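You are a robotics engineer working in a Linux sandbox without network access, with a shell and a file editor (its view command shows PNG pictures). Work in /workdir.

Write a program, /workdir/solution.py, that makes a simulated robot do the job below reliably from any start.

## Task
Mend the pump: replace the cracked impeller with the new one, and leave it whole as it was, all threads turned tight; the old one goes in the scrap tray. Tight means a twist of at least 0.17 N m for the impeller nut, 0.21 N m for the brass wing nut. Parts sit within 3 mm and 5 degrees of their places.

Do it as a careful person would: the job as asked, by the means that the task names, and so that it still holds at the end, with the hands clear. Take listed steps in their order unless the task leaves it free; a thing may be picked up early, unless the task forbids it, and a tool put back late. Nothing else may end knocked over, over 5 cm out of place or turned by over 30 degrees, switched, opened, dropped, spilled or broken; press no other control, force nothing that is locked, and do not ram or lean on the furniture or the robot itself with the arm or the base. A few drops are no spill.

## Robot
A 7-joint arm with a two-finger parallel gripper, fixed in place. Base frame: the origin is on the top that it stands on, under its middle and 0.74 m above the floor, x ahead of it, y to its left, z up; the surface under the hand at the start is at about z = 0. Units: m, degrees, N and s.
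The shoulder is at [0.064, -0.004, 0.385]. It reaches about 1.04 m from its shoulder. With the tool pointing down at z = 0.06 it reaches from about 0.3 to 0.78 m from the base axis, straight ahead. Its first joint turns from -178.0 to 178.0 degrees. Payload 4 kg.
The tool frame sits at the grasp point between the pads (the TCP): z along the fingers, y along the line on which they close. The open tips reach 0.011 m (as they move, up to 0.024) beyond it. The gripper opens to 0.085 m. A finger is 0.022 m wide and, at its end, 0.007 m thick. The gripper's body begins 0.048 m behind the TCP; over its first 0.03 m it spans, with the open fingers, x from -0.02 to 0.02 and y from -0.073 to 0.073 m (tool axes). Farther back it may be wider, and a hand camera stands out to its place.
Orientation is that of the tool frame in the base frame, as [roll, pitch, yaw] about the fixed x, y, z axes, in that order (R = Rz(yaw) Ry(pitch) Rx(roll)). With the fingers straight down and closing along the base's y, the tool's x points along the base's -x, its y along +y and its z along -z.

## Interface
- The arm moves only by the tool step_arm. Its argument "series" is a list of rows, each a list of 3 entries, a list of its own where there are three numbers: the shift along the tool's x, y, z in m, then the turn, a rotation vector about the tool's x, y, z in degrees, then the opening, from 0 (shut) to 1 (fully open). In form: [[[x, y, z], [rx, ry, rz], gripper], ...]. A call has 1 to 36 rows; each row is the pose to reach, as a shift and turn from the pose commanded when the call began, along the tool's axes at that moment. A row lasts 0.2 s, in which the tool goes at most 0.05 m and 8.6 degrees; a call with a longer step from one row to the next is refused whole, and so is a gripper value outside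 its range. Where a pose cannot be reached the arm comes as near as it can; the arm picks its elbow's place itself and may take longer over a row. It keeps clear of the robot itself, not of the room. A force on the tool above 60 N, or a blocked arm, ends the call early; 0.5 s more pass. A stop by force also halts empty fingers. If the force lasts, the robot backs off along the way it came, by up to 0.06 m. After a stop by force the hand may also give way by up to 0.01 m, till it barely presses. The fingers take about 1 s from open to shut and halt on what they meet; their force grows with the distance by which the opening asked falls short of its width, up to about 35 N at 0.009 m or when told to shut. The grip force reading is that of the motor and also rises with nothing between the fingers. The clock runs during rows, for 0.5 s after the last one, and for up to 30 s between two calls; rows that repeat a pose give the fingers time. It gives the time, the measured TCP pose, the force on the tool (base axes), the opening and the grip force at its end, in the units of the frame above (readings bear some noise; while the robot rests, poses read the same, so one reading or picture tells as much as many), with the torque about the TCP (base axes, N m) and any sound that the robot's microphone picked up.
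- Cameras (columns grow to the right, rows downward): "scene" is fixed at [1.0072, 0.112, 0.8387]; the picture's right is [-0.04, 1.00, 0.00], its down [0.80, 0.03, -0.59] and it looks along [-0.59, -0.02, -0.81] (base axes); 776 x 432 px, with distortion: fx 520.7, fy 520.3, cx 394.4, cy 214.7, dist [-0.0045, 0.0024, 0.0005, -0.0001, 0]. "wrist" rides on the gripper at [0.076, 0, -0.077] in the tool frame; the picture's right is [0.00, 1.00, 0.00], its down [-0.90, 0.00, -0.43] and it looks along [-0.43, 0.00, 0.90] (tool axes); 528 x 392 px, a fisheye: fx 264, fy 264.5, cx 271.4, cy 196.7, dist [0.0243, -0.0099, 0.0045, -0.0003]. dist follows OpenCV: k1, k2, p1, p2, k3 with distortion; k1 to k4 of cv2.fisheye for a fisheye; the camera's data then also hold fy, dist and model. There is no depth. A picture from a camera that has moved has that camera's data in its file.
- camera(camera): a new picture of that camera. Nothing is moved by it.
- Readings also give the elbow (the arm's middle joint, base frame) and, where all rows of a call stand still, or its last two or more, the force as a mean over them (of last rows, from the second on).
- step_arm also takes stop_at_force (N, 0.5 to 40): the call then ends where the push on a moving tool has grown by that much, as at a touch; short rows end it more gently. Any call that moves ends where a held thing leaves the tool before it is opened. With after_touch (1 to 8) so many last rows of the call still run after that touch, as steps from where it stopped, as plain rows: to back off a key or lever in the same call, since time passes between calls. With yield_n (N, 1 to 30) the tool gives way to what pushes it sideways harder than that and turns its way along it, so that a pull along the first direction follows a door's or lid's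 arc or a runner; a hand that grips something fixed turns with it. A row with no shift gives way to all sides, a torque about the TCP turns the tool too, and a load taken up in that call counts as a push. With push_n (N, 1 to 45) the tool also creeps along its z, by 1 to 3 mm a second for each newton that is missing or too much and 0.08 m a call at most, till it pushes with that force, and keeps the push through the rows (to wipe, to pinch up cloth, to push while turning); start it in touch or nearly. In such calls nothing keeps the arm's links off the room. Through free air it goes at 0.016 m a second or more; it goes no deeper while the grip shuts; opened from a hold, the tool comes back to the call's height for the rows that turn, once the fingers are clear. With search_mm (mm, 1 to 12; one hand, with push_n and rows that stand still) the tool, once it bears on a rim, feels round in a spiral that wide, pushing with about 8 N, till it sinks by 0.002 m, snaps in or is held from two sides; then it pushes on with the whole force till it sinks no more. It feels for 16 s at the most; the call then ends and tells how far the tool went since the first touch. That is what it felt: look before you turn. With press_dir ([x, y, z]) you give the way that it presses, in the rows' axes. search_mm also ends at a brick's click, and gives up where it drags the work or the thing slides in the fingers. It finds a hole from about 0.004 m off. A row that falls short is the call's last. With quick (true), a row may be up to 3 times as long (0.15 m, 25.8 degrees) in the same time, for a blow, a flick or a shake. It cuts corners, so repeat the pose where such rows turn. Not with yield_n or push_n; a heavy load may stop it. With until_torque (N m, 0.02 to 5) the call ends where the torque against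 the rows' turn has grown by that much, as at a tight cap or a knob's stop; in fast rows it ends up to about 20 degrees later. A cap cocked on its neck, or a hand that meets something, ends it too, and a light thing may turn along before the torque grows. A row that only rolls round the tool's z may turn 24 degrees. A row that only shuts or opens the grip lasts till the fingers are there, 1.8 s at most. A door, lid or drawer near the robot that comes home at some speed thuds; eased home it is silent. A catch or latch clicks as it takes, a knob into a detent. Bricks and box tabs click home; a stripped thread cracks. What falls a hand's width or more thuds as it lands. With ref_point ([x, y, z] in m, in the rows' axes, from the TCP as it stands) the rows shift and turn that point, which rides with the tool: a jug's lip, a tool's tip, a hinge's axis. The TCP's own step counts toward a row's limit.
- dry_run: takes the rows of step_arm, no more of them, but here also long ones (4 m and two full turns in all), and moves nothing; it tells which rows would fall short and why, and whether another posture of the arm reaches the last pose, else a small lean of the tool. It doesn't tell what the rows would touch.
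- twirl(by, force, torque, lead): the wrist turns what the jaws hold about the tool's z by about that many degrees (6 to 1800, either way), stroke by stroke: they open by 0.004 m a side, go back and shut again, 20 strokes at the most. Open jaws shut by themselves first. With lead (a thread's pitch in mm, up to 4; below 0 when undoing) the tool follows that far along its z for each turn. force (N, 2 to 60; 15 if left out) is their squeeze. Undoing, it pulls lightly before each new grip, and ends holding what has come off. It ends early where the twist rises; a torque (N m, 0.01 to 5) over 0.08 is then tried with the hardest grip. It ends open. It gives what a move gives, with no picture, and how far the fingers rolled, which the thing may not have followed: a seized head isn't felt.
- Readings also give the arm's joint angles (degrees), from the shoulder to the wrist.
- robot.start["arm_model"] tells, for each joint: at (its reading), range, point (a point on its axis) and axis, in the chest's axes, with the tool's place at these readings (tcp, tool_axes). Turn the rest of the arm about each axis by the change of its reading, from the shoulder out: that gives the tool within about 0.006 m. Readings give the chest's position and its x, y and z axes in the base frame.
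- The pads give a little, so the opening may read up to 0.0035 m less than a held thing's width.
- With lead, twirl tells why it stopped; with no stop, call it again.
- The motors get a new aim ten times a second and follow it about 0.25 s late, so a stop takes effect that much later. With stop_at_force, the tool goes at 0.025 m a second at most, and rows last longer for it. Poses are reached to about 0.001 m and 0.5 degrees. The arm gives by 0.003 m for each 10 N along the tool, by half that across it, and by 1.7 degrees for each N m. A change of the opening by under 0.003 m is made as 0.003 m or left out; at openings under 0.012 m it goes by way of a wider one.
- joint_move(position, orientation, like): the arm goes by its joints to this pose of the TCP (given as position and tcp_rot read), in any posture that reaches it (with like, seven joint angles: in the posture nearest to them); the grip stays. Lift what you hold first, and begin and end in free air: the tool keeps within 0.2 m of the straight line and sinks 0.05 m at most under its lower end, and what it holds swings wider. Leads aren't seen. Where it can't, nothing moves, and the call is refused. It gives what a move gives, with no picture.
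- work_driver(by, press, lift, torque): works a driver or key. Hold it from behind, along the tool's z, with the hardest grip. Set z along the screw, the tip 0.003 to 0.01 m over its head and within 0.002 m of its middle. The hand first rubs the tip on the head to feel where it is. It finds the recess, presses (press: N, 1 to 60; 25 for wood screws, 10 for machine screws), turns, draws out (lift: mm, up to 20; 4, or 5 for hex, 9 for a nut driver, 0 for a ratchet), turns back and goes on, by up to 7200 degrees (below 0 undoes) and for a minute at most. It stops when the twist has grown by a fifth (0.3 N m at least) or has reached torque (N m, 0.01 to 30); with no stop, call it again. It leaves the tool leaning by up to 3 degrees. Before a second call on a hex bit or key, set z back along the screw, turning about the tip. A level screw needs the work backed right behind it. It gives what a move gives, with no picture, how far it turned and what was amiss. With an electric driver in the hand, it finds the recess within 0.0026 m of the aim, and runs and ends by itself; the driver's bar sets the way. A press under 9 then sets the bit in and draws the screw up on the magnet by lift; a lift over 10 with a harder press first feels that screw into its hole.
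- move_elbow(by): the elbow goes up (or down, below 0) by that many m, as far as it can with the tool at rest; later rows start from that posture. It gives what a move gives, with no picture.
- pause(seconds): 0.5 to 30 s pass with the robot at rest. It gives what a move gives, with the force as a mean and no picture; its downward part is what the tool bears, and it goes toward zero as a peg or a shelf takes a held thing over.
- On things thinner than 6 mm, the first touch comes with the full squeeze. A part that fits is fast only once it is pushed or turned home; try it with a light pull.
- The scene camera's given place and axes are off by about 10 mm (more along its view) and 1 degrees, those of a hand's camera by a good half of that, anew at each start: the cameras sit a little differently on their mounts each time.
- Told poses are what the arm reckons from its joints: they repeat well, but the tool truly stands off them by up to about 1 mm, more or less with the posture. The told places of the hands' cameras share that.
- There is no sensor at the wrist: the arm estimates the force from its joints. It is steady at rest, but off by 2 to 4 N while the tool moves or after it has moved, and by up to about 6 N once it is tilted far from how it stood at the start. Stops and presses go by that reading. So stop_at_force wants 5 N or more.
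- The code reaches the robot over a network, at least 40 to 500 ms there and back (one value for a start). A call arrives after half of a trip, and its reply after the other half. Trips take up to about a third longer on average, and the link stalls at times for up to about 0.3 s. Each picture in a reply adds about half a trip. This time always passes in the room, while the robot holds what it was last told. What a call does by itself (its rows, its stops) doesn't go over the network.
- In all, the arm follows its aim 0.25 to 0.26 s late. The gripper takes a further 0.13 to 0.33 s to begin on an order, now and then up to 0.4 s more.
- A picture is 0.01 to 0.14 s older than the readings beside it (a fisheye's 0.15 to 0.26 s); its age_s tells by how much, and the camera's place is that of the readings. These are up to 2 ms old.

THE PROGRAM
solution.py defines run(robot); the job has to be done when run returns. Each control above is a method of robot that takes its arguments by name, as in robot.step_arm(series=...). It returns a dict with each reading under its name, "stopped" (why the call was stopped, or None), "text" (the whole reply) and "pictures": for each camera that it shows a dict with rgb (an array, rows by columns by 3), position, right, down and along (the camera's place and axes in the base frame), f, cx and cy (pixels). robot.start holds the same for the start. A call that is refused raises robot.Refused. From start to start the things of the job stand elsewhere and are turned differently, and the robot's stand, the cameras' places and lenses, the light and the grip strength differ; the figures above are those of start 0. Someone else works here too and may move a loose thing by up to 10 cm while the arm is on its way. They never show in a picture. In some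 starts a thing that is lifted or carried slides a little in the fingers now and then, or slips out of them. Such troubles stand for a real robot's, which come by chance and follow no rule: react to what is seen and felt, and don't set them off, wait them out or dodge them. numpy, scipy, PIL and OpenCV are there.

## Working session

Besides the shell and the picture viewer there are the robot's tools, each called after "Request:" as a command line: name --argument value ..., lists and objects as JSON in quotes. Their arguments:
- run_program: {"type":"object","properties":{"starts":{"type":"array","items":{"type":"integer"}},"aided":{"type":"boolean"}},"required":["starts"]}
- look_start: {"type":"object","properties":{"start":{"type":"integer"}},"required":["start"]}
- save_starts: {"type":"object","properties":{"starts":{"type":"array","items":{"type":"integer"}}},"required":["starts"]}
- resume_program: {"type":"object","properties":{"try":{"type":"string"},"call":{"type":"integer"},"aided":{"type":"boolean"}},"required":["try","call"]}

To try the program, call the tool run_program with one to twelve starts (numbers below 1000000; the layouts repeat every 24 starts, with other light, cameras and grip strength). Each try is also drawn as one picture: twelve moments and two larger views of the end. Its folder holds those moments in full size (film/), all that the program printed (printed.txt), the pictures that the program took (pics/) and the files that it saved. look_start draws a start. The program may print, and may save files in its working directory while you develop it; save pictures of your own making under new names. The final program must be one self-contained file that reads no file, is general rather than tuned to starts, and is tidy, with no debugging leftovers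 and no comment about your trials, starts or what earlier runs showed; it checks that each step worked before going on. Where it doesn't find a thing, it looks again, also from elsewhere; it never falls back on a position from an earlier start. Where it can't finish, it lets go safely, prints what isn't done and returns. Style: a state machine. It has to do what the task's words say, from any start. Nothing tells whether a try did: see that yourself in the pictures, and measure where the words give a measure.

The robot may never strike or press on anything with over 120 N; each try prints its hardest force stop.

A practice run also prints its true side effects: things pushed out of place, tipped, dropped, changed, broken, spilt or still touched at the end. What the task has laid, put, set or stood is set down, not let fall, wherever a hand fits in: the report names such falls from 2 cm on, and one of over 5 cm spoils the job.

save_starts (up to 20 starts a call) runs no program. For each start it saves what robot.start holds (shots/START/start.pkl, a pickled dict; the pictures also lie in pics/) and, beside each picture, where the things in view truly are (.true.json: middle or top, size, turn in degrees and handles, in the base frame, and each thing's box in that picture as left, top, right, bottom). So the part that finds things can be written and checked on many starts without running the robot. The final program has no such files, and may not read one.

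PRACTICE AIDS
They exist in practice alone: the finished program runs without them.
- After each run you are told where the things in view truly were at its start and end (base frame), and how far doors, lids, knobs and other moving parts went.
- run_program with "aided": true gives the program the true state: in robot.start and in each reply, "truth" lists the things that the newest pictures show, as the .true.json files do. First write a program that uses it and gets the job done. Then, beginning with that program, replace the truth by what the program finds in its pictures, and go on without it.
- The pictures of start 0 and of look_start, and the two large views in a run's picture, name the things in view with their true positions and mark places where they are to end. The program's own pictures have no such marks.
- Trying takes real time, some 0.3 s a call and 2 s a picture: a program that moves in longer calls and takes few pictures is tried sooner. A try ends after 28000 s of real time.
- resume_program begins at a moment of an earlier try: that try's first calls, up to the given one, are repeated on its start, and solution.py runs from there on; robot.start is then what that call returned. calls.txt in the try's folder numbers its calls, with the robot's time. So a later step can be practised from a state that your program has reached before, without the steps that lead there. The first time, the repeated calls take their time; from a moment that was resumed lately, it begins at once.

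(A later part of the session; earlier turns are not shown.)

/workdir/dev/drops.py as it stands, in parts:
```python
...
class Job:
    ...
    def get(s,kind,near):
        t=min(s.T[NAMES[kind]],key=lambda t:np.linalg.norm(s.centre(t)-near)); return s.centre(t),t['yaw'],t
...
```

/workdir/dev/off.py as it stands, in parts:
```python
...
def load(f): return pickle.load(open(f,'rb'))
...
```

```bash
cd /workdir && cat dev/aided.py; cat dev/off.py; cat dev/t_find.py
```

```text
NAMES=dict(wing='brass wing nut',housing='pump housing',nut='impeller nut',new='impeller',old='cracked impeller')
GRIP=dict(wing=(0.0345,0.042,0.0037),housing=(0.057,0.072,0.0422),nut=(0.0255,0.05,0.0236),new=(0.040,0.05,0.0218),old=(0.040,0.05,0.0218))
class Job:
    def __init__(s,robot):
        s.r=robot; s.h=Hand(robot); s.T={}; s.see(robot.start); dump('start',robot.start)
    def see(s,o):
        for n in set(t['name'] for t in o['truth']): s.T[n]=[t for t in o['truth'] if t['name']==n]
    def look(s,tag,cam='wrist'):
        o=s.r.camera(camera=cam); s.see(o); dump(tag,o); return o
    def centre(s,t):
        c=np.array(t['centre'][:2])
        if t['name']=='pump housing': c=c+0.017*unit(t['yaw']+90)
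        if t['name']=='pump motor': c=c-0.008*unit(t['yaw']+90)
        return c
    def get(s,kind,near):
        t=min(s.T[NAMES[kind]],key=lambda t:np.linalg.norm(s.centre(t)-near)); return s.centre(t),t['yaw'],t
    def pump(s):
        t=s.T['pump motor'][0]; c=s.centre(t)
        if hasattr(s,'c') and np.linalg.norm(c-s.c)<0.0015: return
        if hasattr(s,'c'): log('PUMP MOVED',c,s.c)
        s.c=c; s.yaw=t['yaw']
    def spot(s,rad):
        obs=[(s.c,0.085),(np.array(s.T['scrap tray inside'][0]['top'][:2]),0.09),(s.centre(s.T['impeller'][0]),0.04)]+s.used
        best=None
        for x in np.arange(-0.3,0.3,0.01):
            for y in np.arange(-0.2,0.0,0.01):
                p=s.c+x*unit(s.yaw)+y*unit(s.yaw+90)
                if not 0.33<s.h.reach(p)<0.66: continue
                if min(np.linalg.norm(p-o)-r for o,r in obs)<rad+0.035: continue
                d=np.linalg.norm(p-s.c)
                if best is None or d<best[0]: best=(d,p)
        s.used.append((best[1],rad)); return best[1]
    def good_heading(s,p,h,period):
        hs=[s.h.handy(p,h,period)+k*period for k in range(-8,9)]; b=s.h.bearing(p)
        hs=[x for x in hs if abs(x-b)<135]
        def sc(x):
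            cam=p+0.085*unit(x); kn=[p+0.05*unit(x+90),p-0.05*unit(x+90)]
            return min(np.linalg.norm(cam-s.c)-0.11,min(np.linalg.norm(k-s.c)-0.1 for k in kn),0.16-(cam-s.c)@unit(s.yaw+90),0.04)-abs(x-b)*0.0001
        return max(hs,key=sc)
    def check(s,kind,tag):
        o=s.look(tag); h=s.h
        ts=[t for t in o['truth'] if t['name']==NAMES[kind]]
        t=min(ts,key=lambda t:np.linalg.norm(np.array(t['centre'])-h.pos)) if ts else None
        if t: log('  ',tag,'gap',h.gap,'rel',np.round((h.rot.T@(at(s.centre(t),t['foot_top_z'][0])-h.pos))*1000,1),'yaw',round(wrap(t['yaw']-h.heading)),'tilt',t['tilt'])
        else: log('  ',tag,'not seen',h.gap)
        if h.gap<GRIP[kind][2]-0.003: raise Trouble('lost '+kind)
    def park(s,kind,p,hd):
        h=s.h; z=GRIP[kind][0]
        h.travel(p,hd); s.check(kind,kind+'_carried'); h.move(at(p,z+0.012),step=0.025); h.feel_down(z-0.004); log('  down',h.pos[2]-z); h.grip(GRIP[kind][1]); h.rise(z+0.04); h.move(rest=1); s.look(kind+'_parked')
    def fetch(s,kind,near,period,off=0):
        h=s.h; z=GRIP[kind][0]
        h.rise(TRAVEL_Z); h.opening=FULL_OPEN; h.travel(near,h.bearing(near)); s.look(kind+'_wide')
        p,yaw,t=s.get(kind,near)
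        if np.linalg.norm(p-near)>0.004: log('MOVED',kind,near,p,t)
        hd=s.good_heading(p,yaw+off,period); h.travel(p,hd); h.move(at(p,z+0.04),rest=2); s.look(kind+'_close')
        p2,yaw2,t=s.get(kind,p)
        if np.linalg.norm(p2-p)>0.004: log('MOVED LATE',kind,p,p2,t); return s.fetch(kind,p2,period,off)
        h.opening=GRIP[kind][1]; h.move(at(p2,z+0.03),rest=2); h.move(at(p2,z),step=0.01); h.grip(0); s.check(kind,kind+'_gripped')
        h.rise(z+0.03,0.01); s.check(kind,kind+'_lifted'); h.rise(TRAVEL_Z)
        return wrap(yaw2-hd)
    def undo(s,kind,p,z,hd,pitch,op):
        h=s.h; b=h.bearing(p)
        h.opening=GRIP[kind][1]; h.travel(p,hd); h.move(at(p,z+0.03),rest=2); s.look(kind+'_on'); h.line_up(at(p,z+0.025)); h.move(at(p,z),step=0.01); turned=0
        h.strokes([b+90-h.heading]+[180]*(12 if b+90-h.heading>100 else 13),pitch,op); n=0
        while not h.comes_free():
            n+=1; log('  not free',h.pos[2],h.gap)
            if n>3: raise Trouble('stuck')
            h.strokes([None,180],pitch,op)
        log('  undone',h.pos[2]-z,h.joints); h.move(h.aim+[0,0,0.02],step=0.01,rest=1); s.check(kind,kind+'_off')
    def release_test(s,op):
        h=s.h; a=h.twist; g=h.gap; h.grip(op); return a-h.twist,g
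    def screw(s,kind,p,z,pitch,op):
        h=s.h; b=h.bearing(p)
        h.travel(p,b+90); h.move(at(p,z+0.03),rest=2); s.check(kind,kind+'_over'); h.line_up(at(p,z+0.012)); h.feel_down(z-0.004); log('  rests',h.pos[2]-z)
        if h.pos[2]-z>0.0018: raise Trouble('not on')
        h.strokes([-180]*2,pitch,op)
        if h.comes_free(): raise Trouble('not engaged')
        T=[]
        if kind=='wing':
            h.strokes([None]+[-180]*9+[-150],pitch,op); turned=2130; t=0
            for k in range(25):
                d=10 if t>0.12 else 20
                if h.heading-d<b-130: h.strokes([None,-d],pitch,op,turn=5)
                else: h.strokes([-d],pitch,op,turn=5)
                turned+=d; t,g=s.release_test(0.012); T.append((turned,round(t,2),g))
                if t>0.35: break
        else:
            h.strokes([None]+[-180]*10+[-90],pitch,op)
            for k in range(8):
                h.strokes([-8],0,op,turn=4); T.append(round(s.release_test(0.03)[0],2))
        log('  tq',T)
        h.grip(GRIP[kind][1]); h.rise(z+0.03); h.move(rest=1); s.look(kind+'_done')
    def over(s,tag,hd=None):
        h=s.h; h.rise(TRAVEL_Z); h.opening=FULL_OPEN; hd=h.bearing(s.c) if hd is None else hd
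        h.travel(s.c,hd)
        if h.awkward(): log('  tidy',h.joints); h.tidy_posture(at(s.c,0.25),hd); h.move(at(s.c,TRAVEL_Z),rest=2)
        s.look(tag); s.pump()
    def run(s):
        h=s.h; s.pump(); s.used=[]; b=h.bearing(s.c); t0=_tm.time()
        if 'impeller nut' in s.T: s.c=s.centre(s.T['impeller nut'][0])
        h.rise(0.36); h.move(at(s.c,0.36)); h.tidy_posture(at(s.c,0.34),b); s.look('scene','scene')
        for hd,z,off in [(0,0.32,0),(-100,0.3,0),(-110,0.19,0),(0,0.19,-0.04),(110,0.19,0),(100,0.3,0)]:
            h.move(at(s.c+off*unit(b+hd),z),b+hd,rest=2); s.look('cal')
        s.pump(); spots={k:s.spot(r) for k,r in [('housing',0.08),(0,0.02),(1,0.02),('nut',0.02)]}
        for i in (0,1):
            log('wing off',i); p=s.c+(2*i-1)*0.062*unit(s.yaw)
            s.undo('wing',p,0.1445,h.handy(p,s.yaw,180,-40),0.001,0.042); s.park('wing',spots[i],s.good_heading(spots[i],0,30)); s.over('pump_closed')
        log('housing off'); hd=h.handy(s.c,s.yaw,180); h.opening=0.072; h.move(at(s.c,0.17),hd,rest=2); s.look('housing_on'); h.move(at(s.c,0.135),step=0.01); h.grip(0); s.check('housing','housing_gripped'); h.rise(0.19,0.008); s.check('housing','housing_off')
        s.park('housing',spots['housing'],hd); s.over('pump_old_nut')
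        log('nut off'); s.undo('nut',s.c,0.1345,b-90,0.00125,0.034); s.park('nut',spots['nut'],s.good_heading(spots['nut'],0,30)); s.over('pump_old')
        log('old off'); h.opening=0.05; h.move(at(s.c,0.155),h.handy(s.c,s.yaw+30,60),rest=2); s.look('old_on'); h.move(at(s.c,0.124),step=0.01); h.grip(0); h.rise(0.17,0.008); s.check('old','old_off')
        t=s.T['scrap tray inside'][0]; p=np.array(t['top'][:2]); h.travel(p-0.1*unit(h.bearing(p)),h.bearing(p)); s.look('tray_wide'); t=s.T['scrap tray inside'][0]
        if np.linalg.norm(p-t['top'][:2])>0.004: log('MOVED tray',p,t)
        p=np.array(t['top'][:2]); h.travel(p,h.bearing(p),0.15); h.move(at(p,0.09),rest=2); s.check('old','tray_close'); h.move(at(p,0.06)); h.feel_down(0.04); log('  down',h.pos[2],h.lean(h.pos)); h.grip(0.045); h.rise(0.1); h.move(rest=1); s.look('old_scrapped'); s.over('pump_bare')
        log('new on'); rel=s.fetch('new',s.centre(s.T['impeller'][0]),60,30); hd=h.handy(s.c,s.yaw-rel,60); h.travel(s.c,hd)
        if h.awkward(): log('  tidy',h.joints); h.tidy_posture(at(s.c,0.25),hd)
        h.move(at(s.c,0.18),rest=2); s.check('new','new_over'); h.line_up(at(s.c,0.162)); h.feel_down(0.12,6); log('  rests',h.pos[2]-0.124); h.grip(0.05); h.rise(0.16); h.move(rest=1); s.look('new_done'); s.over('pump_new')
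        log('nut on'); s.fetch('nut',spots['nut'],15); s.screw('nut',s.c,0.142,0.00125,0.034); s.over('pump_new_nut')
        log('housing on'); rel=s.fetch('housing',spots['housing'],180); hd=h.handy(s.c,s.yaw-rel); h.travel(s.c,hd); h.move(at(s.c,0.2),rest=2); s.check('housing','housing_over'); h.line_up(at(s.c,0.184)); h.feel_down(0.13,7); log('  rests',h.pos[2]-0.135); h.grip(0.072); s.over('pump_closed')
        for i in (0,1):
            log('wing on',i); s.fetch('wing',spots[i],180); s.screw('wing',s.c+(2*i-1)*0.062*unit(s.yaw),0.1505,0.001,0.042); s.over('pump_closed')
        log('real time',_tm.time()-t0)
def run(robot):
    j=Job(robot)
    try: j.run()
    except Trouble as e:
        log('TROUBLE',e); j.h.move(rest=5); j.look('trouble'); j.look('trouble_scene','scene')
        for n in NAMES.values(): log(j.T.get(n))
import sys,pickle,glob,os,time
for f in ('10_head','15_shapes','30_sight'): exec(open(f'/workdir/dev/{f}.py').read())
def load(f): return pickle.load(open(f,'rb'))
def view(f,mount): 
    o=load(f); v=View(o['pictures']['wrist'],mount); v.truth=o.get('truth',[]); v.name=f; return v
def tr(v,name): return [t for t in v.truth if t['name']==name]
def centre(t):
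    c=np.array(t['centre'][:2])
    if t['name']=='pump housing': c=c+0.017*unit(t['yaw']+90)
    if t['name']=='pump motor': c=c-0.008*unit(t['yaw']+90)
    return c
def draw(v,pts,s=3,box=None,size=None,extra=()):
    im=(255*(v.picture['rgb'][...,::-1]/255.)**0.7).astype(np.uint8); px=v.project(pts)
    if box is None:
        c=(px.min(0)+px.max(0))/2; w=int(max((px.max(0)-px.min(0)).max()/2+10,20))
    else: c,w=box
    s=size/(2*w); M=np.array([[s,0,-(c[0]-w)*s],[0,s,-(c[1]-w)*s]]); im=cv2.warpAffine(im,M,(size,size),flags=cv2.INTER_CUBIC)
    for p in px: cv2.circle(im,tuple(np.round((p-c+w)*s).astype(int)),1,(0,255,0),-1)
    for p in extra: cv2.circle(im,tuple(np.round((p-c+w)*s).astype(int)),1,(0,0,255),-1)
    return im
def sheet(ims,cols,out='/workdir/v/t.png'):
    ims=list(ims)
    while len(ims)%cols: ims.append(np.zeros_like(ims[0]))
    cv2.imwrite(out,np.vstack([np.hstack(ims[i:i+cols]) for i in range(0,len(ims),cols)]))

MOUNTS=pickle.load(open('/workdir/dev/fit.pk','rb'))[1]
def show(v,kind,pose,size=260):
    pts=[v.outline([put(s,pose) for s in p.solids])[0] for p in showing(kind,pose.rot)]
    pts=np.vstack(pts+[pose.place[None]]); return draw(v,pts,size=size)
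def label(im,t): cv2.putText(im,t,(3,14),0,0.45,(0,255,255),1); return im
exec(open('/workdir/dev/off.py').read())
K=dict(wing=(WING,'brass wing nut'),nut=(NUT,'impeller nut'),new=(NEW,'impeller'),housing=(HOUSING,'pump housing'),tray=(TRAY,'scrap tray'))
ims=[]
for k in sys.argv[1].split(','):
  kind,name=K[k]
  for tag in sys.argv[2].split(','):
    print('==',k,tag); out=[]
    for d,m in MOUNTS.items():
        for f in sorted(glob.glob(f'{d}/*_{k}_{tag}.pkl'))[:1]:
            v=view(f,m.copy()); t=min(tr(v,name),key=lambda t:np.linalg.norm(v.project(np.array(t['centre']))-v.centre)); c=centre(t); t0=time.time()
            s=find([v],kind,c+[0.02,0.01],0.05)
            if s.pose is None: print(f,'NONE'); continue
            y=hex_yaw([v],s.pose) if k=='new' else yaw_of(s.pose)
            out.append('%s:(%.1f %.1f) %.0f t%.0f q%.2f'%(d[14:],*((s.pose.place[:2]-c)*1000),wrap(y-t['yaw'],kind.period),tilt_of(s.pose),s.quality))
            ims.append(label(show(v,kind,s.pose,160),d[9:]+' '+tag))
    print(' | '.join(out))
sheet(ims,9)
```

```bash
cd /workdir && cat dev/drops.py; cat dev/t_map.py; cat dev/t_fell.py; ls runs | head -80; ls runs/022_start100; cat runs/021_start4/log.txt | head -80
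```

```text
NAMES=dict(wing='brass wing nut',housing='pump housing',nut='impeller nut',new='impeller',old='cracked impeller')
GRIP=dict(wing=(0.0345,0.042,0.0037),housing=(0.057,0.072,0.0422),nut=(0.0255,0.05,0.0236),new=(0.040,0.05,0.0218),old=(0.040,0.05,0.0218))
class Job:
    def __init__(s,robot):
        s.r=robot; s.h=Hand(robot); s.T={}; s.see(robot.start); dump('start',robot.start)
    def see(s,o):
        for n in set(t['name'] for t in o['truth']): s.T[n]=[t for t in o['truth'] if t['name']==n]
    def look(s,tag,cam='wrist'):
        o=s.r.camera(camera=cam); s.see(o); dump(tag,o); return o
    def centre(s,t):
        c=np.array(t['centre'][:2])
        if t['name']=='pump housing': c=c+0.017*unit(t['yaw']+90)
        if t['name']=='pump motor': c=c-0.008*unit(t['yaw']+90)
        return c
    def get(s,kind,near):
        t=min(s.T[NAMES[kind]],key=lambda t:np.linalg.norm(s.centre(t)-near)); return s.centre(t),t['yaw'],t
    def pump(s):
        t=s.T['pump motor'][0]; c=s.centre(t)
        if hasattr(s,'c') and np.linalg.norm(c-s.c)<0.0015: return
        if hasattr(s,'c'): log('PUMP MOVED',c,s.c)
        s.c=c; s.yaw=t['yaw']
    def spot(s,rad):
        obs=[(s.c,0.085),(np.array(s.T['scrap tray inside'][0]['top'][:2]),0.09),(s.centre(s.T['impeller'][0]),0.04)]+s.used
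        best=None
        for x in np.arange(-0.3,0.3,0.01):
            for y in np.arange(-0.2,0.0,0.01):
                p=s.c+x*unit(s.yaw)+y*unit(s.yaw+90)
                if not 0.33<s.h.reach(p)<0.66: continue
                if min(np.linalg.norm(p-o)-r for o,r in obs)<rad+0.035: continue
                d=np.linalg.norm(p-s.c)
                if best is None or d<best[0]: best=(d,p)
        s.used.append((best[1],rad)); return best[1]
    def good_heading(s,p,h,period):
        hs=[s.h.handy(p,h,period)+k*period for k in range(-8,9)]; b=s.h.bearing(p)
        hs=[x for x in hs if abs(x-b)<135]
        def sc(x):
            cam=p+0.085*unit(x); kn=[p+0.05*unit(x+90),p-0.05*unit(x+90)]
            return min(np.linalg.norm(cam-s.c)-0.11,min(np.linalg.norm(k-s.c)-0.1 for k in kn),0.16-(cam-s.c)@unit(s.yaw+90),0.04)-abs(x-b)*0.0001
        return max(hs,key=sc)
    def check(s,kind,tag):
        o=s.look(tag); h=s.h
        ts=[t for t in o['truth'] if t['name']==NAMES[kind]]
        t=min(ts,key=lambda t:np.linalg.norm(np.array(t['centre'])-h.pos)) if ts else None
        if t: log('  ',tag,'gap',h.gap,'rel',np.round((h.rot.T@(at(s.centre(t),t['foot_top_z'][0])-h.pos))*1000,1),'yaw',round(wrap(t['yaw']-h.heading)),'tilt',t['tilt'])
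        else: log('  ',tag,'not seen',h.gap)
        if h.gap<GRIP[kind][2]-0.003: raise Trouble('lost '+kind)
    def park(s,kind,p,hd):
        h=s.h; z=GRIP[kind][0]
        h.travel(p,hd); s.check(kind,kind+'_carried'); h.move(at(p,z+0.012),step=0.025); h.feel_down(z-0.004); log('  down',h.pos[2]-z); h.grip(GRIP[kind][1]); h.rise(z+0.04); h.move(rest=1); s.look(kind+'_parked')
    def fetch(s,kind,near,period,off=0):
        h=s.h; z=GRIP[kind][0]
        h.rise(TRAVEL_Z); h.opening=FULL_OPEN; h.travel(near,h.bearing(near)); s.look(kind+'_wide')
        p,yaw,t=s.get(kind,near)
        if np.linalg.norm(p-near)>0.004: log('MOVED',kind,near,p,t)
        hd=s.good_heading(p,yaw+off,period); h.travel(p,hd); h.move(at(p,z+0.04),rest=2); s.look(kind+'_close')
        p2,yaw2,t=s.get(kind,p)
        if np.linalg.norm(p2-p)>0.004: log('MOVED LATE',kind,p,p2,t); return s.fetch(kind,p2,period,off)
        h.opening=GRIP[kind][1]; h.move(at(p2,z+0.03),rest=2); h.move(at(p2,z),step=0.01); h.grip(0); s.check(kind,kind+'_gripped')
        h.rise(z+0.03,0.01); s.check(kind,kind+'_lifted'); h.rise(TRAVEL_Z)
        return wrap(yaw2-hd)
    def undo(s,kind,p,z,hd,pitch,op):
        h=s.h; b=h.bearing(p)
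        h.opening=GRIP[kind][1]; h.travel(p,hd); h.move(at(p,z+0.03),rest=2); s.look(kind+'_on'); h.line_up(at(p,z+0.025)); h.move(at(p,z),step=0.01); turned=0
        h.strokes([b+90-h.heading]+[180]*(12 if b+90-h.heading>100 else 13),pitch,op); n=0
        while not h.comes_free():
            n+=1; log('  not free',h.pos[2],h.gap)
            if n>3: raise Trouble('stuck')
            h.strokes([None,180],pitch,op)
        log('  undone',h.pos[2]-z,h.joints); h.move(h.aim+[0,0,0.02],step=0.01,rest=1); s.check(kind,kind+'_off')
    def release_test(s,op):
        h=s.h; a=h.twist; g=h.gap; h.grip(op); return a-h.twist,g
    def screw(s,kind,p,z,pitch,op):
        h=s.h; b=h.bearing(p)
        h.travel(p,b+90); h.move(at(p,z+0.03),rest=2); s.check(kind,kind+'_over'); h.line_up(at(p,z+0.012)); h.feel_down(z-0.004); log('  rests',h.pos[2]-z)
        if h.pos[2]-z>0.0018: raise Trouble('not on')
        h.strokes([-180]*2,pitch,op)
        if h.comes_free(): raise Trouble('not engaged')
        T=[]
        if kind=='wing':
            h.strokes([None]+[-180]*9+[-150],pitch,op); turned=2130; t=0
            for k in range(25):
                d=10 if t>0.12 else 20
                if h.heading-d<b-130: h.strokes([None,-d],pitch,op,turn=5)
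                else: h.strokes([-d],pitch,op,turn=5)
                turned+=d; t,g=s.release_test(0.012); T.append((turned,round(t,2),g))
                if t>0.35: break
        else:
            h.strokes([None]+[-180]*10+[-90],pitch,op)
            for k in range(8):
                h.strokes([-8],0,op,turn=4); T.append(round(s.release_test(0.03)[0],2))
        log('  tq',T)
        h.grip(GRIP[kind][1]); h.rise(z+0.03); h.move(rest=1); s.look(kind+'_done')
    def over(s,tag,hd=None):
        h=s.h; h.rise(TRAVEL_Z); h.opening=FULL_OPEN; hd=h.bearing(s.c) if hd is None else hd
        h.travel(s.c,hd)
        if h.awkward(): log('  tidy',h.joints); h.tidy_posture(at(s.c,0.25),hd); h.move(at(s.c,TRAVEL_Z),rest=2)
        s.look(tag); s.pump()
    def run(s):
        h=s.h
        if 'pump motor' not in s.T: h.rise(0.42); h.move([0.4,0.0,0.42],rest=2); s.look('first')
        s.pump(); s.used=[]; b=h.bearing(s.c); t0=_tm.time()
        if 'impeller nut' in s.T: s.c=s.centre(s.T['impeller nut'][0])
        h.rise(0.36); h.move(at(s.c,0.36)); h.tidy_posture(at(s.c,0.34),b); s.look('scene','scene')
        for hd,z,off in [(0,0.32,0),(-100,0.3,0),(-110,0.19,0),(0,0.19,-0.04),(110,0.19,0),(100,0.3,0)]:
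            h.move(at(s.c+off*unit(b+hd),z),b+hd,rest=2); s.look('cal')
        s.pump(); spots={k:s.spot(r) for k,r in [('housing',0.08),(0,0.02),(1,0.02),('nut',0.02)]}
        for i in (0,1):
            log('wing off',i); p=s.c+(2*i-1)*0.062*unit(s.yaw)
            s.undo('wing',p,0.1445,h.handy(p,s.yaw,180,-40),0.001,0.042); s.park('wing',spots[i],s.good_heading(spots[i],0,30)); s.over('pump_closed')
        log('housing off'); hd=h.handy(s.c,s.yaw,180); h.opening=0.072; h.move(at(s.c,0.17),hd,rest=2); s.look('housing_on'); h.move(at(s.c,0.135),step=0.01); h.grip(0); s.check('housing','housing_gripped'); h.rise(0.19,0.008); s.check('housing','housing_off')
        s.park('housing',spots['housing'],hd); s.over('pump_old_nut')
        log('nut off'); s.undo('nut',s.c,0.1345,b-90,0.00125,0.034); s.park('nut',spots['nut'],s.good_heading(spots['nut'],0,30)); s.over('pump_old')
        log('old off'); h.opening=0.05; h.move(at(s.c,0.155),h.handy(s.c,s.yaw+30,60),rest=2); s.look('old_on'); h.move(at(s.c,0.124),step=0.01); h.grip(0); h.rise(0.17,0.008); s.check('old','old_off')
        spots['old']=s.spot(0.03); s.park('old',spots['old'],s.good_heading(spots['old'],0,30)); s.over('pump_bare')
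        rng=np.random.default_rng(int(abs(s.r.start['joint angles'][0]*10+s.c[0]*1e4)))
        for kind,key,per,off in [('nut','nut',15,0),('wing',0,180,0),('wing',1,180,0),('old','old',60,30),('new',None,60,30),('housing','housing',180,0)]:
            near=s.centre(s.T['impeller'][0]) if key is None else spots[key]
            p,yaw,t=s.get(kind,near)
            if t['tilt']>5: continue
            s.fetch(kind,p,per,off); z=GRIP[kind][0]
            home=s.c+(0 if kind!='wing' else (2*key-1)*0.062*unit(s.yaw)); away=s.c+0.15*unit(s.yaw-90+rng.uniform(-70,70))
            if kind=='housing': hd=h.handy(s.c,s.yaw,180)
            else: hd=h.bearing(s.c)+rng.uniform(-60,60)
            d=(away-home)/np.linalg.norm(away-home); r=rng.uniform(0.0,0.075)
            h.travel(home,hd); h.move(at(home,0.142+z),rest=1)
            line=h.path(h.commanded(),at(home+d*(r+0.04),0.142+z),hd,0,0.02,7)
            line=[a._replace(opening=GRIP[kind][1]) if k>=len(line)-4 else a for k,a in enumerate(line)]
            h.follow(line); h.move(rest=6); h.rise(0.26); h.opening=FULL_OPEN; h.move(rest=3); s.look('after_'+kind); s.look('scene','scene')
            ts=s.T[NAMES[kind]]; old=[spots[1-key] if key==0 else last][0] if kind=='wing' else None
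            t=max(ts,key=lambda t:np.linalg.norm(s.centre(t)-old)) if kind=='wing' else ts[0]
            last=np.array(t['centre'][:2]); log('DROP',kind,round(r,3),'->',np.round(np.linalg.norm(last-s.c),3),t['centre'][2],t['tilt'],t['foot_top_z'])
            if np.linalg.norm(last-s.c)>0.3: continue
            b2=h.bearing(last)
            for dh,zz in ((-70,0.22),(60,0.22),(0,0.19 if np.linalg.norm(last-s.c)<0.17 else 0.12)):
                h.move(at(last,0.22),b2+dh); h.move(at(last,zz),rest=2); s.look('fell_'+kind)
            h.rise(0.22)
def run(robot):
    j=Job(robot)
    try: j.run()
    except Trouble as e:
        log('TROUBLE',e); j.h.move(rest=5); j.look('trouble'); j.look('trouble_scene','scene')
        for n in NAMES.values(): log(j.T.get(n))
exec(open('/workdir/dev/off.py').read())
ims=[]
for k,tag,w,ss in (('nut','close',36,(4,6,17,20)),('new','close',58,(4,6,12,16,17,20)),('new','wide',36,(4,9))):
  for s in ss:
    d=f'runs/021_start{s}'; v=view(glob.glob(f'{d}/*_{k}_{tag}.pkl')[0],MOUNTS[d].copy()); t=tr(v,dict(nut='impeller nut',new='impeller')[k])[0]
    c=v.project(np.array(t['centre'])).astype(int); sl=np.s_[c[1]-w:c[1]+w,c[0]-w:c[0]+w]
    rgb=v.picture['rgb'].astype(np.float32); r,g,b=np.moveaxis(np.log(cv2.GaussianBlur(rgb,(0,0),0.8)+6),2,0); cool=(b-(r+g)/2)[sl]; cool-=np.median(cool)
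    for m in (rgb[sl][...,::-1],np.dstack([128+cool*800]*3),np.dstack([v.shade['grey'][sl]*255]*3),np.dstack([v.shade['bench'][sl]*255]*3)):
        ims.append(cv2.resize(np.clip(m,0,255).astype(np.uint8),(190,190),interpolation=cv2.INTER_CUBIC))
sheet(ims,8)
exec(open('/workdir/dev/off.py').read())
ims=[]
def crop(f,w):
    im=load(f)['pictures']['wrist']['rgb'][...,::-1]; c=(271,w[1]); im=im[c[1]-w[0]:c[1]+w[0],c[0]-w[0]:c[0]+w[0]]
    im=cv2.resize(im,(260,260),interpolation=cv2.INTER_CUBIC); return label((255*(im/255.)**0.8).astype(np.uint8),f[14:])
for s in (100,114,110,106):
    for f in sorted(glob.glob(f'runs/022_start{s}/*fell_nut.pkl')): ims.append(crop(f,(45,160) if s!=106 else (70,190)))
for s in (100,102,106,114):
    for f in sorted(glob.glob(f'runs/022_start{s}/*fell_new.pkl')): ims.append(crop(f,(55,160) if s in(100,102) else (80,190)))
for s in (105,110):
    for f in sorted(glob.glob(f'runs/022_start{s}/*fell_housing.pkl')): ims.append(crop(f,(110,190)))
sheet(ims,6)
003_start0
004_start0
005_start0
006_start0
007_start0
008_start0
009_start0
010_start0
011_start0
012_start0
013_start0
014_start0
015_start0
016_start0
017_start0
018_start0
019_start1
020_start16
020_start17
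020_start2
020_start3
020_start4
020_start5
020_start8
020_start9
021_start10
021_start12
021_start14
021_start16
021_start17
021_start20
021_start22
021_start4
021_start5
021_start6
021_start8
021_start9
022_start100
022_start101
022_start102
022_start103
022_start105
022_start106
022_start107
022_start109
022_start110
022_start111
022_start113
022_start114
001_start.pkl
002_scene.pkl
003_cal.pkl
004_cal.pkl
005_cal.pkl
006_cal.pkl
007_cal.pkl
008_cal.pkl
009_wing_on.pkl
010_wing_off.pkl
011_wing_carried.pkl
012_wing_parked.pkl
013_pump_closed.pkl
014_wing_on.pkl
015_wing_off.pkl
016_wing_carried.pkl
017_wing_parked.pkl
018_pump_closed.pkl
019_housing_on.pkl
020_housing_gripped.pkl
021_housing_off.pkl
022_housing_carried.pkl
023_housing_parked.pkl
024_pump_old_nut.pkl
025_nut_on.pkl
026_nut_off.pkl
027_nut_carried.pkl
028_nut_parked.pkl
029_pump_old.pkl
030_old_on.pkl
031_old_off.pkl
032_old_carried.pkl
033_old_parked.pkl
034_pump_bare.pkl
035_nut_wide.pkl
036_nut_close.pkl
037_nut_gripped.pkl
038_nut_lifted.pkl
039_after_nut.pkl
040_scene.pkl
041_fell_nut.pkl
042_fell_nut.pkl
043_fell_nut.pkl
044_wing_wide.pkl
045_wing_close.pkl
046_wing_gripped.pkl
047_wing_lifted.pkl
048_after_wing.pkl
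049_scene.pkl
050_fell_wing.pkl
051_fell_wing.pkl
052_fell_wing.pkl
053_wing_wide.pkl
054_wing_close.pkl
055_wing_gripped.pkl
056_wing_lifted.pkl
057_after_wing.pkl
058_scene.pkl
059_fell_wing.pkl
060_fell_wing.pkl
061_fell_wing.pkl
062_old_wide.pkl
063_old_close.pkl
064_old_gripped.pkl
065_old_lifted.pkl
066_after_old.pkl
067_scene.pkl
068_fell_old.pkl
069_fell_old.pkl
070_fell_old.pkl
071_new_wide.pkl
072_new_close.pkl
073_new_gripped.pkl
074_new_lifted.pkl
075_after_new.pkl
076_scene.pkl
077_fell_new.pkl
078_fell_new.pkl
079_fell_new.pkl
080_housing_wide.pkl
081_housing_close.pkl
082_housing_gripped.pkl
083_housing_lifted.pkl
084_after_housing.pkl
085_scene.pkl
086_fell_housing.pkl
087_fell_housing.pkl
088_fell_housing.pkl
calls.txt
film
film.png
log.txt
pics
printed.txt
solution.py
trace.txt
wing off 0
  undone 0.0122 [9.8, 37.1, -23.6, 112.8, 25.5, 34.8, 65.8]
   wing_off gap 0.0036 rel [-0.1 -0.6 34.3] yaw 180 tilt 1
   wing_carried gap 0.0036 rel [ 0.1 -0.2 34.6] yaw -180 tilt 0
  down 0.0
wing off 1
  undone 0.0113 [2.1, 58.4, -54.5, 87.6, 52.4, 61.6, 51.0]
   wing_off gap 0.0036 rel [ 0.  -0.4 35.7] yaw -180 tilt 0
   wing_carried gap 0.0036 rel [ 0.5  0.5 36.6] yaw -180 tilt 0
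  down 0.0024
housing off
   housing_gripped gap 0.0419 rel [-0.1  0.3 56.5] yaw 0 tilt 0
   housing_off gap 0.0419 rel [ 0.3 -0.3 57. ] yaw 0 tilt 0
   housing_carried gap 0.0419 rel [-0.1 -0.5 56.6] yaw 0 tilt 0
  down -0.0003
nut off
  undone 0.0132 [5.9, 46.9, -36.5, 100.7, 37.9, 45.4, 57.3]
   nut_off gap 0.0232 rel [ 0.1 -0.4 25.2] yaw 105 tilt 0
   nut_carried gap 0.0232 rel [-0.  -0.2 25.7] yaw 106 tilt 0
  down 0.0029
old off
   old_off gap 0.0216 rel [-0.1  0.3 40.8] yaw 30 tilt 0
   tray_close gap 0.0216 rel [-0.3  0.1 40.4] yaw 30 tilt 0
  down 0.0444 0.0
new on
   new_gripped gap 0.0216 rel [ 0.2 -0.2 40.1] yaw -90 tilt 0
   new_lifted gap 0.0216 rel [-0.1  0.6 39.8] yaw -90 tilt 0
   new_over gap 0.0216 rel [-0.8  0.6 39.8] yaw -90 tilt 0
  rests 0.0001
nut on
   nut_gripped gap 0.0232 rel [ 0.5  0.6 25.3] yaw 105 tilt 0
   nut_lifted gap 0.0232 rel [-0.2 -0.2 25. ] yaw 105 tilt 0
   nut_over gap 0.0232 rel [-0.1 -0.5 25.7] yaw 105 tilt 0
  rests 0.0
  tq [0.28, 0.12, 0.26, 0.29, 0.25, -0.07, 0.12, 0.22]
housing on
   housing_gripped gap 0.0419 rel [-0.2  0.5 57.2] yaw 0 tilt 0
   housing_lifted gap 0.0419 rel [ 0.2  0.3 57.2] yaw 0 tilt 0
   housing_over gap 0.0419 rel [-0.4 -0.1 59.8] yaw 2 tilt 1
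  rests 0.0432
wing on 0
   wing_gripped gap 0.0036 rel [ 0.4  0.8 34.5] yaw -180 tilt 0
   wing_lifted gap 0.0036 rel [-0.2  0.3 34.8] yaw -180 tilt 0
   wing_over gap 0.0036 rel [-0.4 -0.3 33.9] yaw 180 tilt 0
  rests 0.0002
  tq [(2150, -0.03, 0.0036), (2170, 0.05, 0.0036), (2190, 0.3, 0.004), (2200, 0.49, 0.004)]
wing on 1
   wing_gripped gap 0.0036 rel [-0.5  0.9 34.6] yaw -180 tilt 1
   wing_lifted gap 0.0036 rel [-0.8  0.5 35.2] yaw -180 tilt 1
   !! 860.8 stopped in row 4: the held thing left the tool; the commanded pose is now the measured one
TROUBLE the arm stopped: stopped in row 4: the held thing left the tool; the commanded pose is now the measured one
[{'name': 'brass wing nut', 'centre': [0.424, 0.181, 0.12], 'size': [0.032, 0.016, 0.02], 'yaw': -102.0, 'tilt': 0, 'foot_top_z': [0.11, 0.13]}, {'name': 'brass wing nut', 'centre': [0.613, 0.19, 0.007], 'size': [0.032, 0.016, 0.02], 'yaw': -161.0, 'tilt': 90, 'foot_top_z': [-0.006, 0.021]}]
[{'name': 'pump housing', 'centre': [0.48, 0.213, 0.104], 'size': [0.145, 0.128, 0.052], 'yaw': 45.0, 'tilt': 0, 'foot_top_z': [0.078, 0.13]}]
[{'name': 'impeller nut', 'centre': [0.468, 0.225, 0.116], 'size': [0.024, 0.024, 0.015], 'yaw': -161.0, 'tilt': 0, 'foot_top_z': [0.109, 0.124]}]
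[{'name': 'impeller', 'centre': [0.468, 0.225, 0.096], 'size': [0.056, 0.056, 0.025], 'yaw': -76.0, 'tilt': 0, 'foot_top_z': [0.084, 0.109]}]
[{'name': 'cracked impeller', 'centre': [0.641, 0.405, 0.017], 'size': [0.056, 0.056, 0.025], 'yaw': 65.0, 'tilt': 0, 'foot_top_z': [0.004, 0.029]}]
```

View /workdir/start0/pics/000_scene.png

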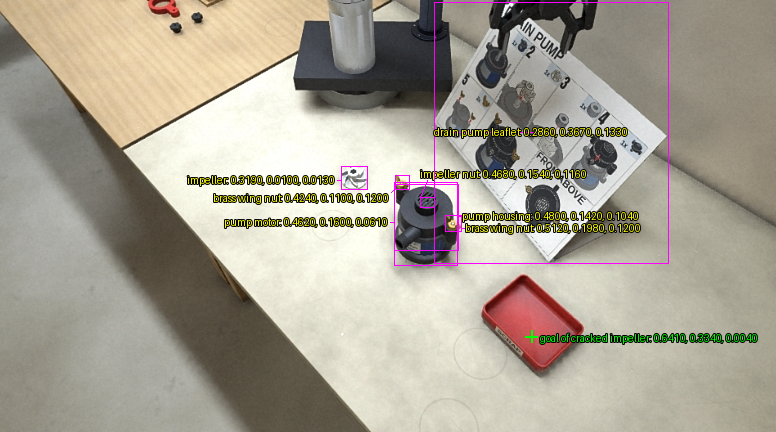

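View /workdir/start0/pics/000_wrist.png

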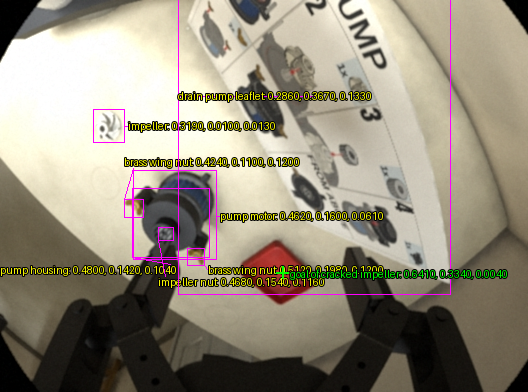

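```bash
cd /workdir && ls shots/0 shots/0/pics; cat > /tmp/lay.py <<'E'
import json,glob,pickle,numpy as np
for s in range(24):
    o=pickle.load(open(f'shots/{s}/start.pkl','rb'))
    T={}
    for f in glob.glob(f'shots/{s}/pics/*.true.json'):
        j=json.load(open(f))
        ts=j if isinstance(j,list) else j.get('things',j)
        for t in ts: T[t['name']]=t
    def p(n):
        t=T.get(n); 
        if not t: return 'none'
        c=t.get('centre',t.get('top')); return '(%.2f %.2f) %4.0f'%(c[0],c[1],t.get('yaw',0))
    print(s,'tcp',np.round(o['position'],2),'pump',p('pump motor'),'new',p('impeller'),'tray',p('scrap tray'),'leaf',p('drain pump leaflet'),np.round(o['pictures']['scene']['position'],2),np.round(o['joint angles']))
print(T.keys()); print(o['pictures']['scene'].keys())
E
python3 /tmp/lay.py
```

```text
shots/0:
pics
start.pkl

shots/0/pics:
000_scene.json
000_scene.png
000_scene.true.json
000_wrist.json
000_wrist.png
000_wrist.true.json
0 tcp [0.34 0.31 0.35] pump (0.46 0.16)   45 new (0.32 0.01)  -90 tray none leaf (0.29 0.37)   29 [1.01 0.11 0.84] [ 43.  18.  -7.  96.   2.  66. 129.]
1 tcp [0.44 0.09 0.4 ] pump (0.53 0.16)   45 new (0.38 -0.14)   -4 tray none leaf none [1.28 0.05 1.21] [-30.  23. -63.  92.  21.  78. 145.]
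2 tcp [0.42 0.04 0.39] pump (0.50 0.20)   45 new (0.42 0.08)  -37 tray none leaf (0.26 0.30)   42 [1.15 0.15 0.81] [-49.  24. -76.  99.  24.  76. 148.]
3 tcp [ 0.56 -0.05  0.32] pump (0.53 0.16)   45 new (0.51 -0.06)   67 tray none leaf none [ 0.35 -0.54  0.6 ] [  23.   36.   50.   84.  -28.   74. -150.]
4 tcp [0.35 0.33 0.32] pump (0.46 0.23)   45 new (0.37 0.12) -174 tray (0.64 0.41)   41 leaf (0.35 0.49)   42 [ 0.42 -0.22  0.8 ] [ 43.  23.  -8.  95.   3.  62. 129.]
5 tcp [0.45 0.3  0.4 ] pump (0.31 0.49)   90 new (0.45 0.39)  178 tray none leaf none [0.69 0.96 0.86] [ 31.  26. -10.  73.   4.  81. 139.]
6 tcp [0.51 0.04 0.4 ] pump (0.53 0.16)   45 new (0.46 -0.14)   37 tray none leaf none [ 0.57 -0.44  0.88] [-33.  34. -66.  81.  30.  84. 148.]
7 tcp [0.46 0.08 0.39] pump (0.53 0.16)   45 new (0.43 -0.07)  -74 tray none leaf (0.36 0.35)   64 [ 0.73 -0.3   0.86] [-32.  27. -64.  91.  25.  78. 145.]
8 tcp [ 0.38 -0.39  0.34] pump (0.49 -0.26)    0 new (0.14 -0.22)   28 tray none leaf none [ 0.92 -0.7   0.79] [ -42.   29.   14.   80.   -7.   71. -124.]
9 tcp [0.08 0.43 0.36] pump (0.26 0.39)   90 new (0.42 0.33)  -69 tray (0.29 0.55)   -3 leaf (-0.03 0.47)   94 [ 0.75 -0.02  0.76] [85. 19. -4. 91.  2. 70. 91.]
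10 tcp [ 0.44 -0.32  0.41] pump none new (0.36 -0.11)  -14 tray none leaf none [ 0.9  -0.6   0.81] [ -31.   26.   16.   72.   -7.   82. -133.]
11 tcp [0.48 0.24 0.39] pump none new (0.34 0.33)  126 tray none leaf none [ 1.11 -0.04  0.82] [ 15.  27. -24.  77.  11.  78. 141.]
12 tcp [0.27 0.38 0.35] pump (0.31 0.49)   90 new (0.40 0.28) -121 tray none leaf (0.03 0.51)   78 [ 0.51 -0.1   0.76] [ 58.  19.  -4.  94.   1.  67. 118.]
13 tcp [0.46 0.28 0.38] pump (0.53 0.16)   45 new (0.53 -0.05)   16 tray (0.71 0.33)   41 leaf (0.29 0.32)   56 [ 0.71 -0.64  1.09] [ 26.  27. -14.  77.   7.  76. 140.]
14 tcp [-0.04  0.37  0.41] pump none new (0.44 0.43) -152 tray none leaf (0.00 0.62)  101 [0.78 0.24 0.91] [ 94.  12. -13.  92.   3.  76.  72.]
15 tcp [-0.04  0.46  0.4 ] pump none new (0.38 0.24)   48 tray none leaf (-0.00 0.46)   73 [ 0.51 -0.04  0.91] [98. 23. -8. 80.  3. 77. 75.]
16 tcp [0.45 0.1  0.41] pump (0.49 0.14)    0 new (0.31 0.22)   92 tray none leaf none [ 0.67 -0.08  0.98] [-34.  30. -76.  88.  30.  85. 137.]
17 tcp [0.57 0.17 0.36] pump (0.53 0.16)   45 new (0.75 0.04)  -89 tray (0.71 0.33)   41 leaf (0.31 0.33)   65 [ 0.75 -0.83  0.89] [ -4.  40. -46.  69.  28.  82. 142.]
18 tcp [0.28 0.36 0.34] pump (0.53 0.16)   45 new (0.39 0.03)  122 tray none leaf (0.29 0.36)   56 [ 0.32 -0.46  0.63] [ 55.  20.  -5.  95.   2.  65. 120.]
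19 tcp [0.31 0.43 0.34] pump none new (0.41 -0.06) -143 tray none leaf (0.36 0.47)   56 [ 0.4  -0.52  0.64] [ 56.  28.  -6.  82.   3.  70. 118.]
20 tcp [0.2  0.41 0.32] pump (0.25 0.44)   45 new (0.09 0.36)  -89 tray (0.43 0.62)   41 leaf (-0.04 0.56)   52 [0.89 0.56 0.78] [ 67.  22.  -7.  95.   3.  63. 106.]
21 tcp [0.43 0.16 0.4 ] pump (0.46 0.23)   45 new (0.35 0.13)   30 tray none leaf none [0.98 0.2  0.84] [-14.  22. -52.  91.  17.  76. 140.]
22 tcp [0.28 0.36 0.37] pump (0.46 0.23)   45 new (0.31 0.09)  -79 tray none leaf (0.23 0.37)   61 [ 0.46 -0.53  1.07] [ 56.  18.  -4.  91.   1.  71. 121.]
23 tcp [0.46 0.24 0.39] pump none new (0.29 0.32)    9 tray none leaf none [ 0.47 -0.12  0.66] [ 17.  25. -22.  80.   9.  77. 141.]
dict_keys(['impeller', 'pump housing', 'impeller nut', 'brass wing nut', 'scrap tray inside'])
dict_keys(['position', 'right', 'down', 'along', 'f', 'cx', 'cy', 'fy', 'dist', 'model', 'age_s', 'rgb'])
```

```bash
cd /workdir && cat > /tmp/sh.py <<'E'
import pickle,numpy as np,cv2
for name,cam in (('a','scene'),('b','wrist')):
    ims=[]
    for s in range(24):
        o=pickle.load(open(f'shots/{s}/start.pkl','rb'))
        im=cv2.resize(o['pictures'][cam]['rgb'][...,::-1],(388,216) if cam=='scene' else (264,196),interpolation=cv2.INTER_AREA).copy()
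        cv2.putText(im,str(s),(3,14),0,0.5,(0,255,255),1); ims.append(im)
    c=4 if cam=='scene' else 6
    cv2.imwrite(f'v/{name}.png',np.vstack([np.hstack(ims[i:i+c]) for i in range(0,24,c)]))
E
python3 /tmp/sh.py
```

```text
(no output)
```

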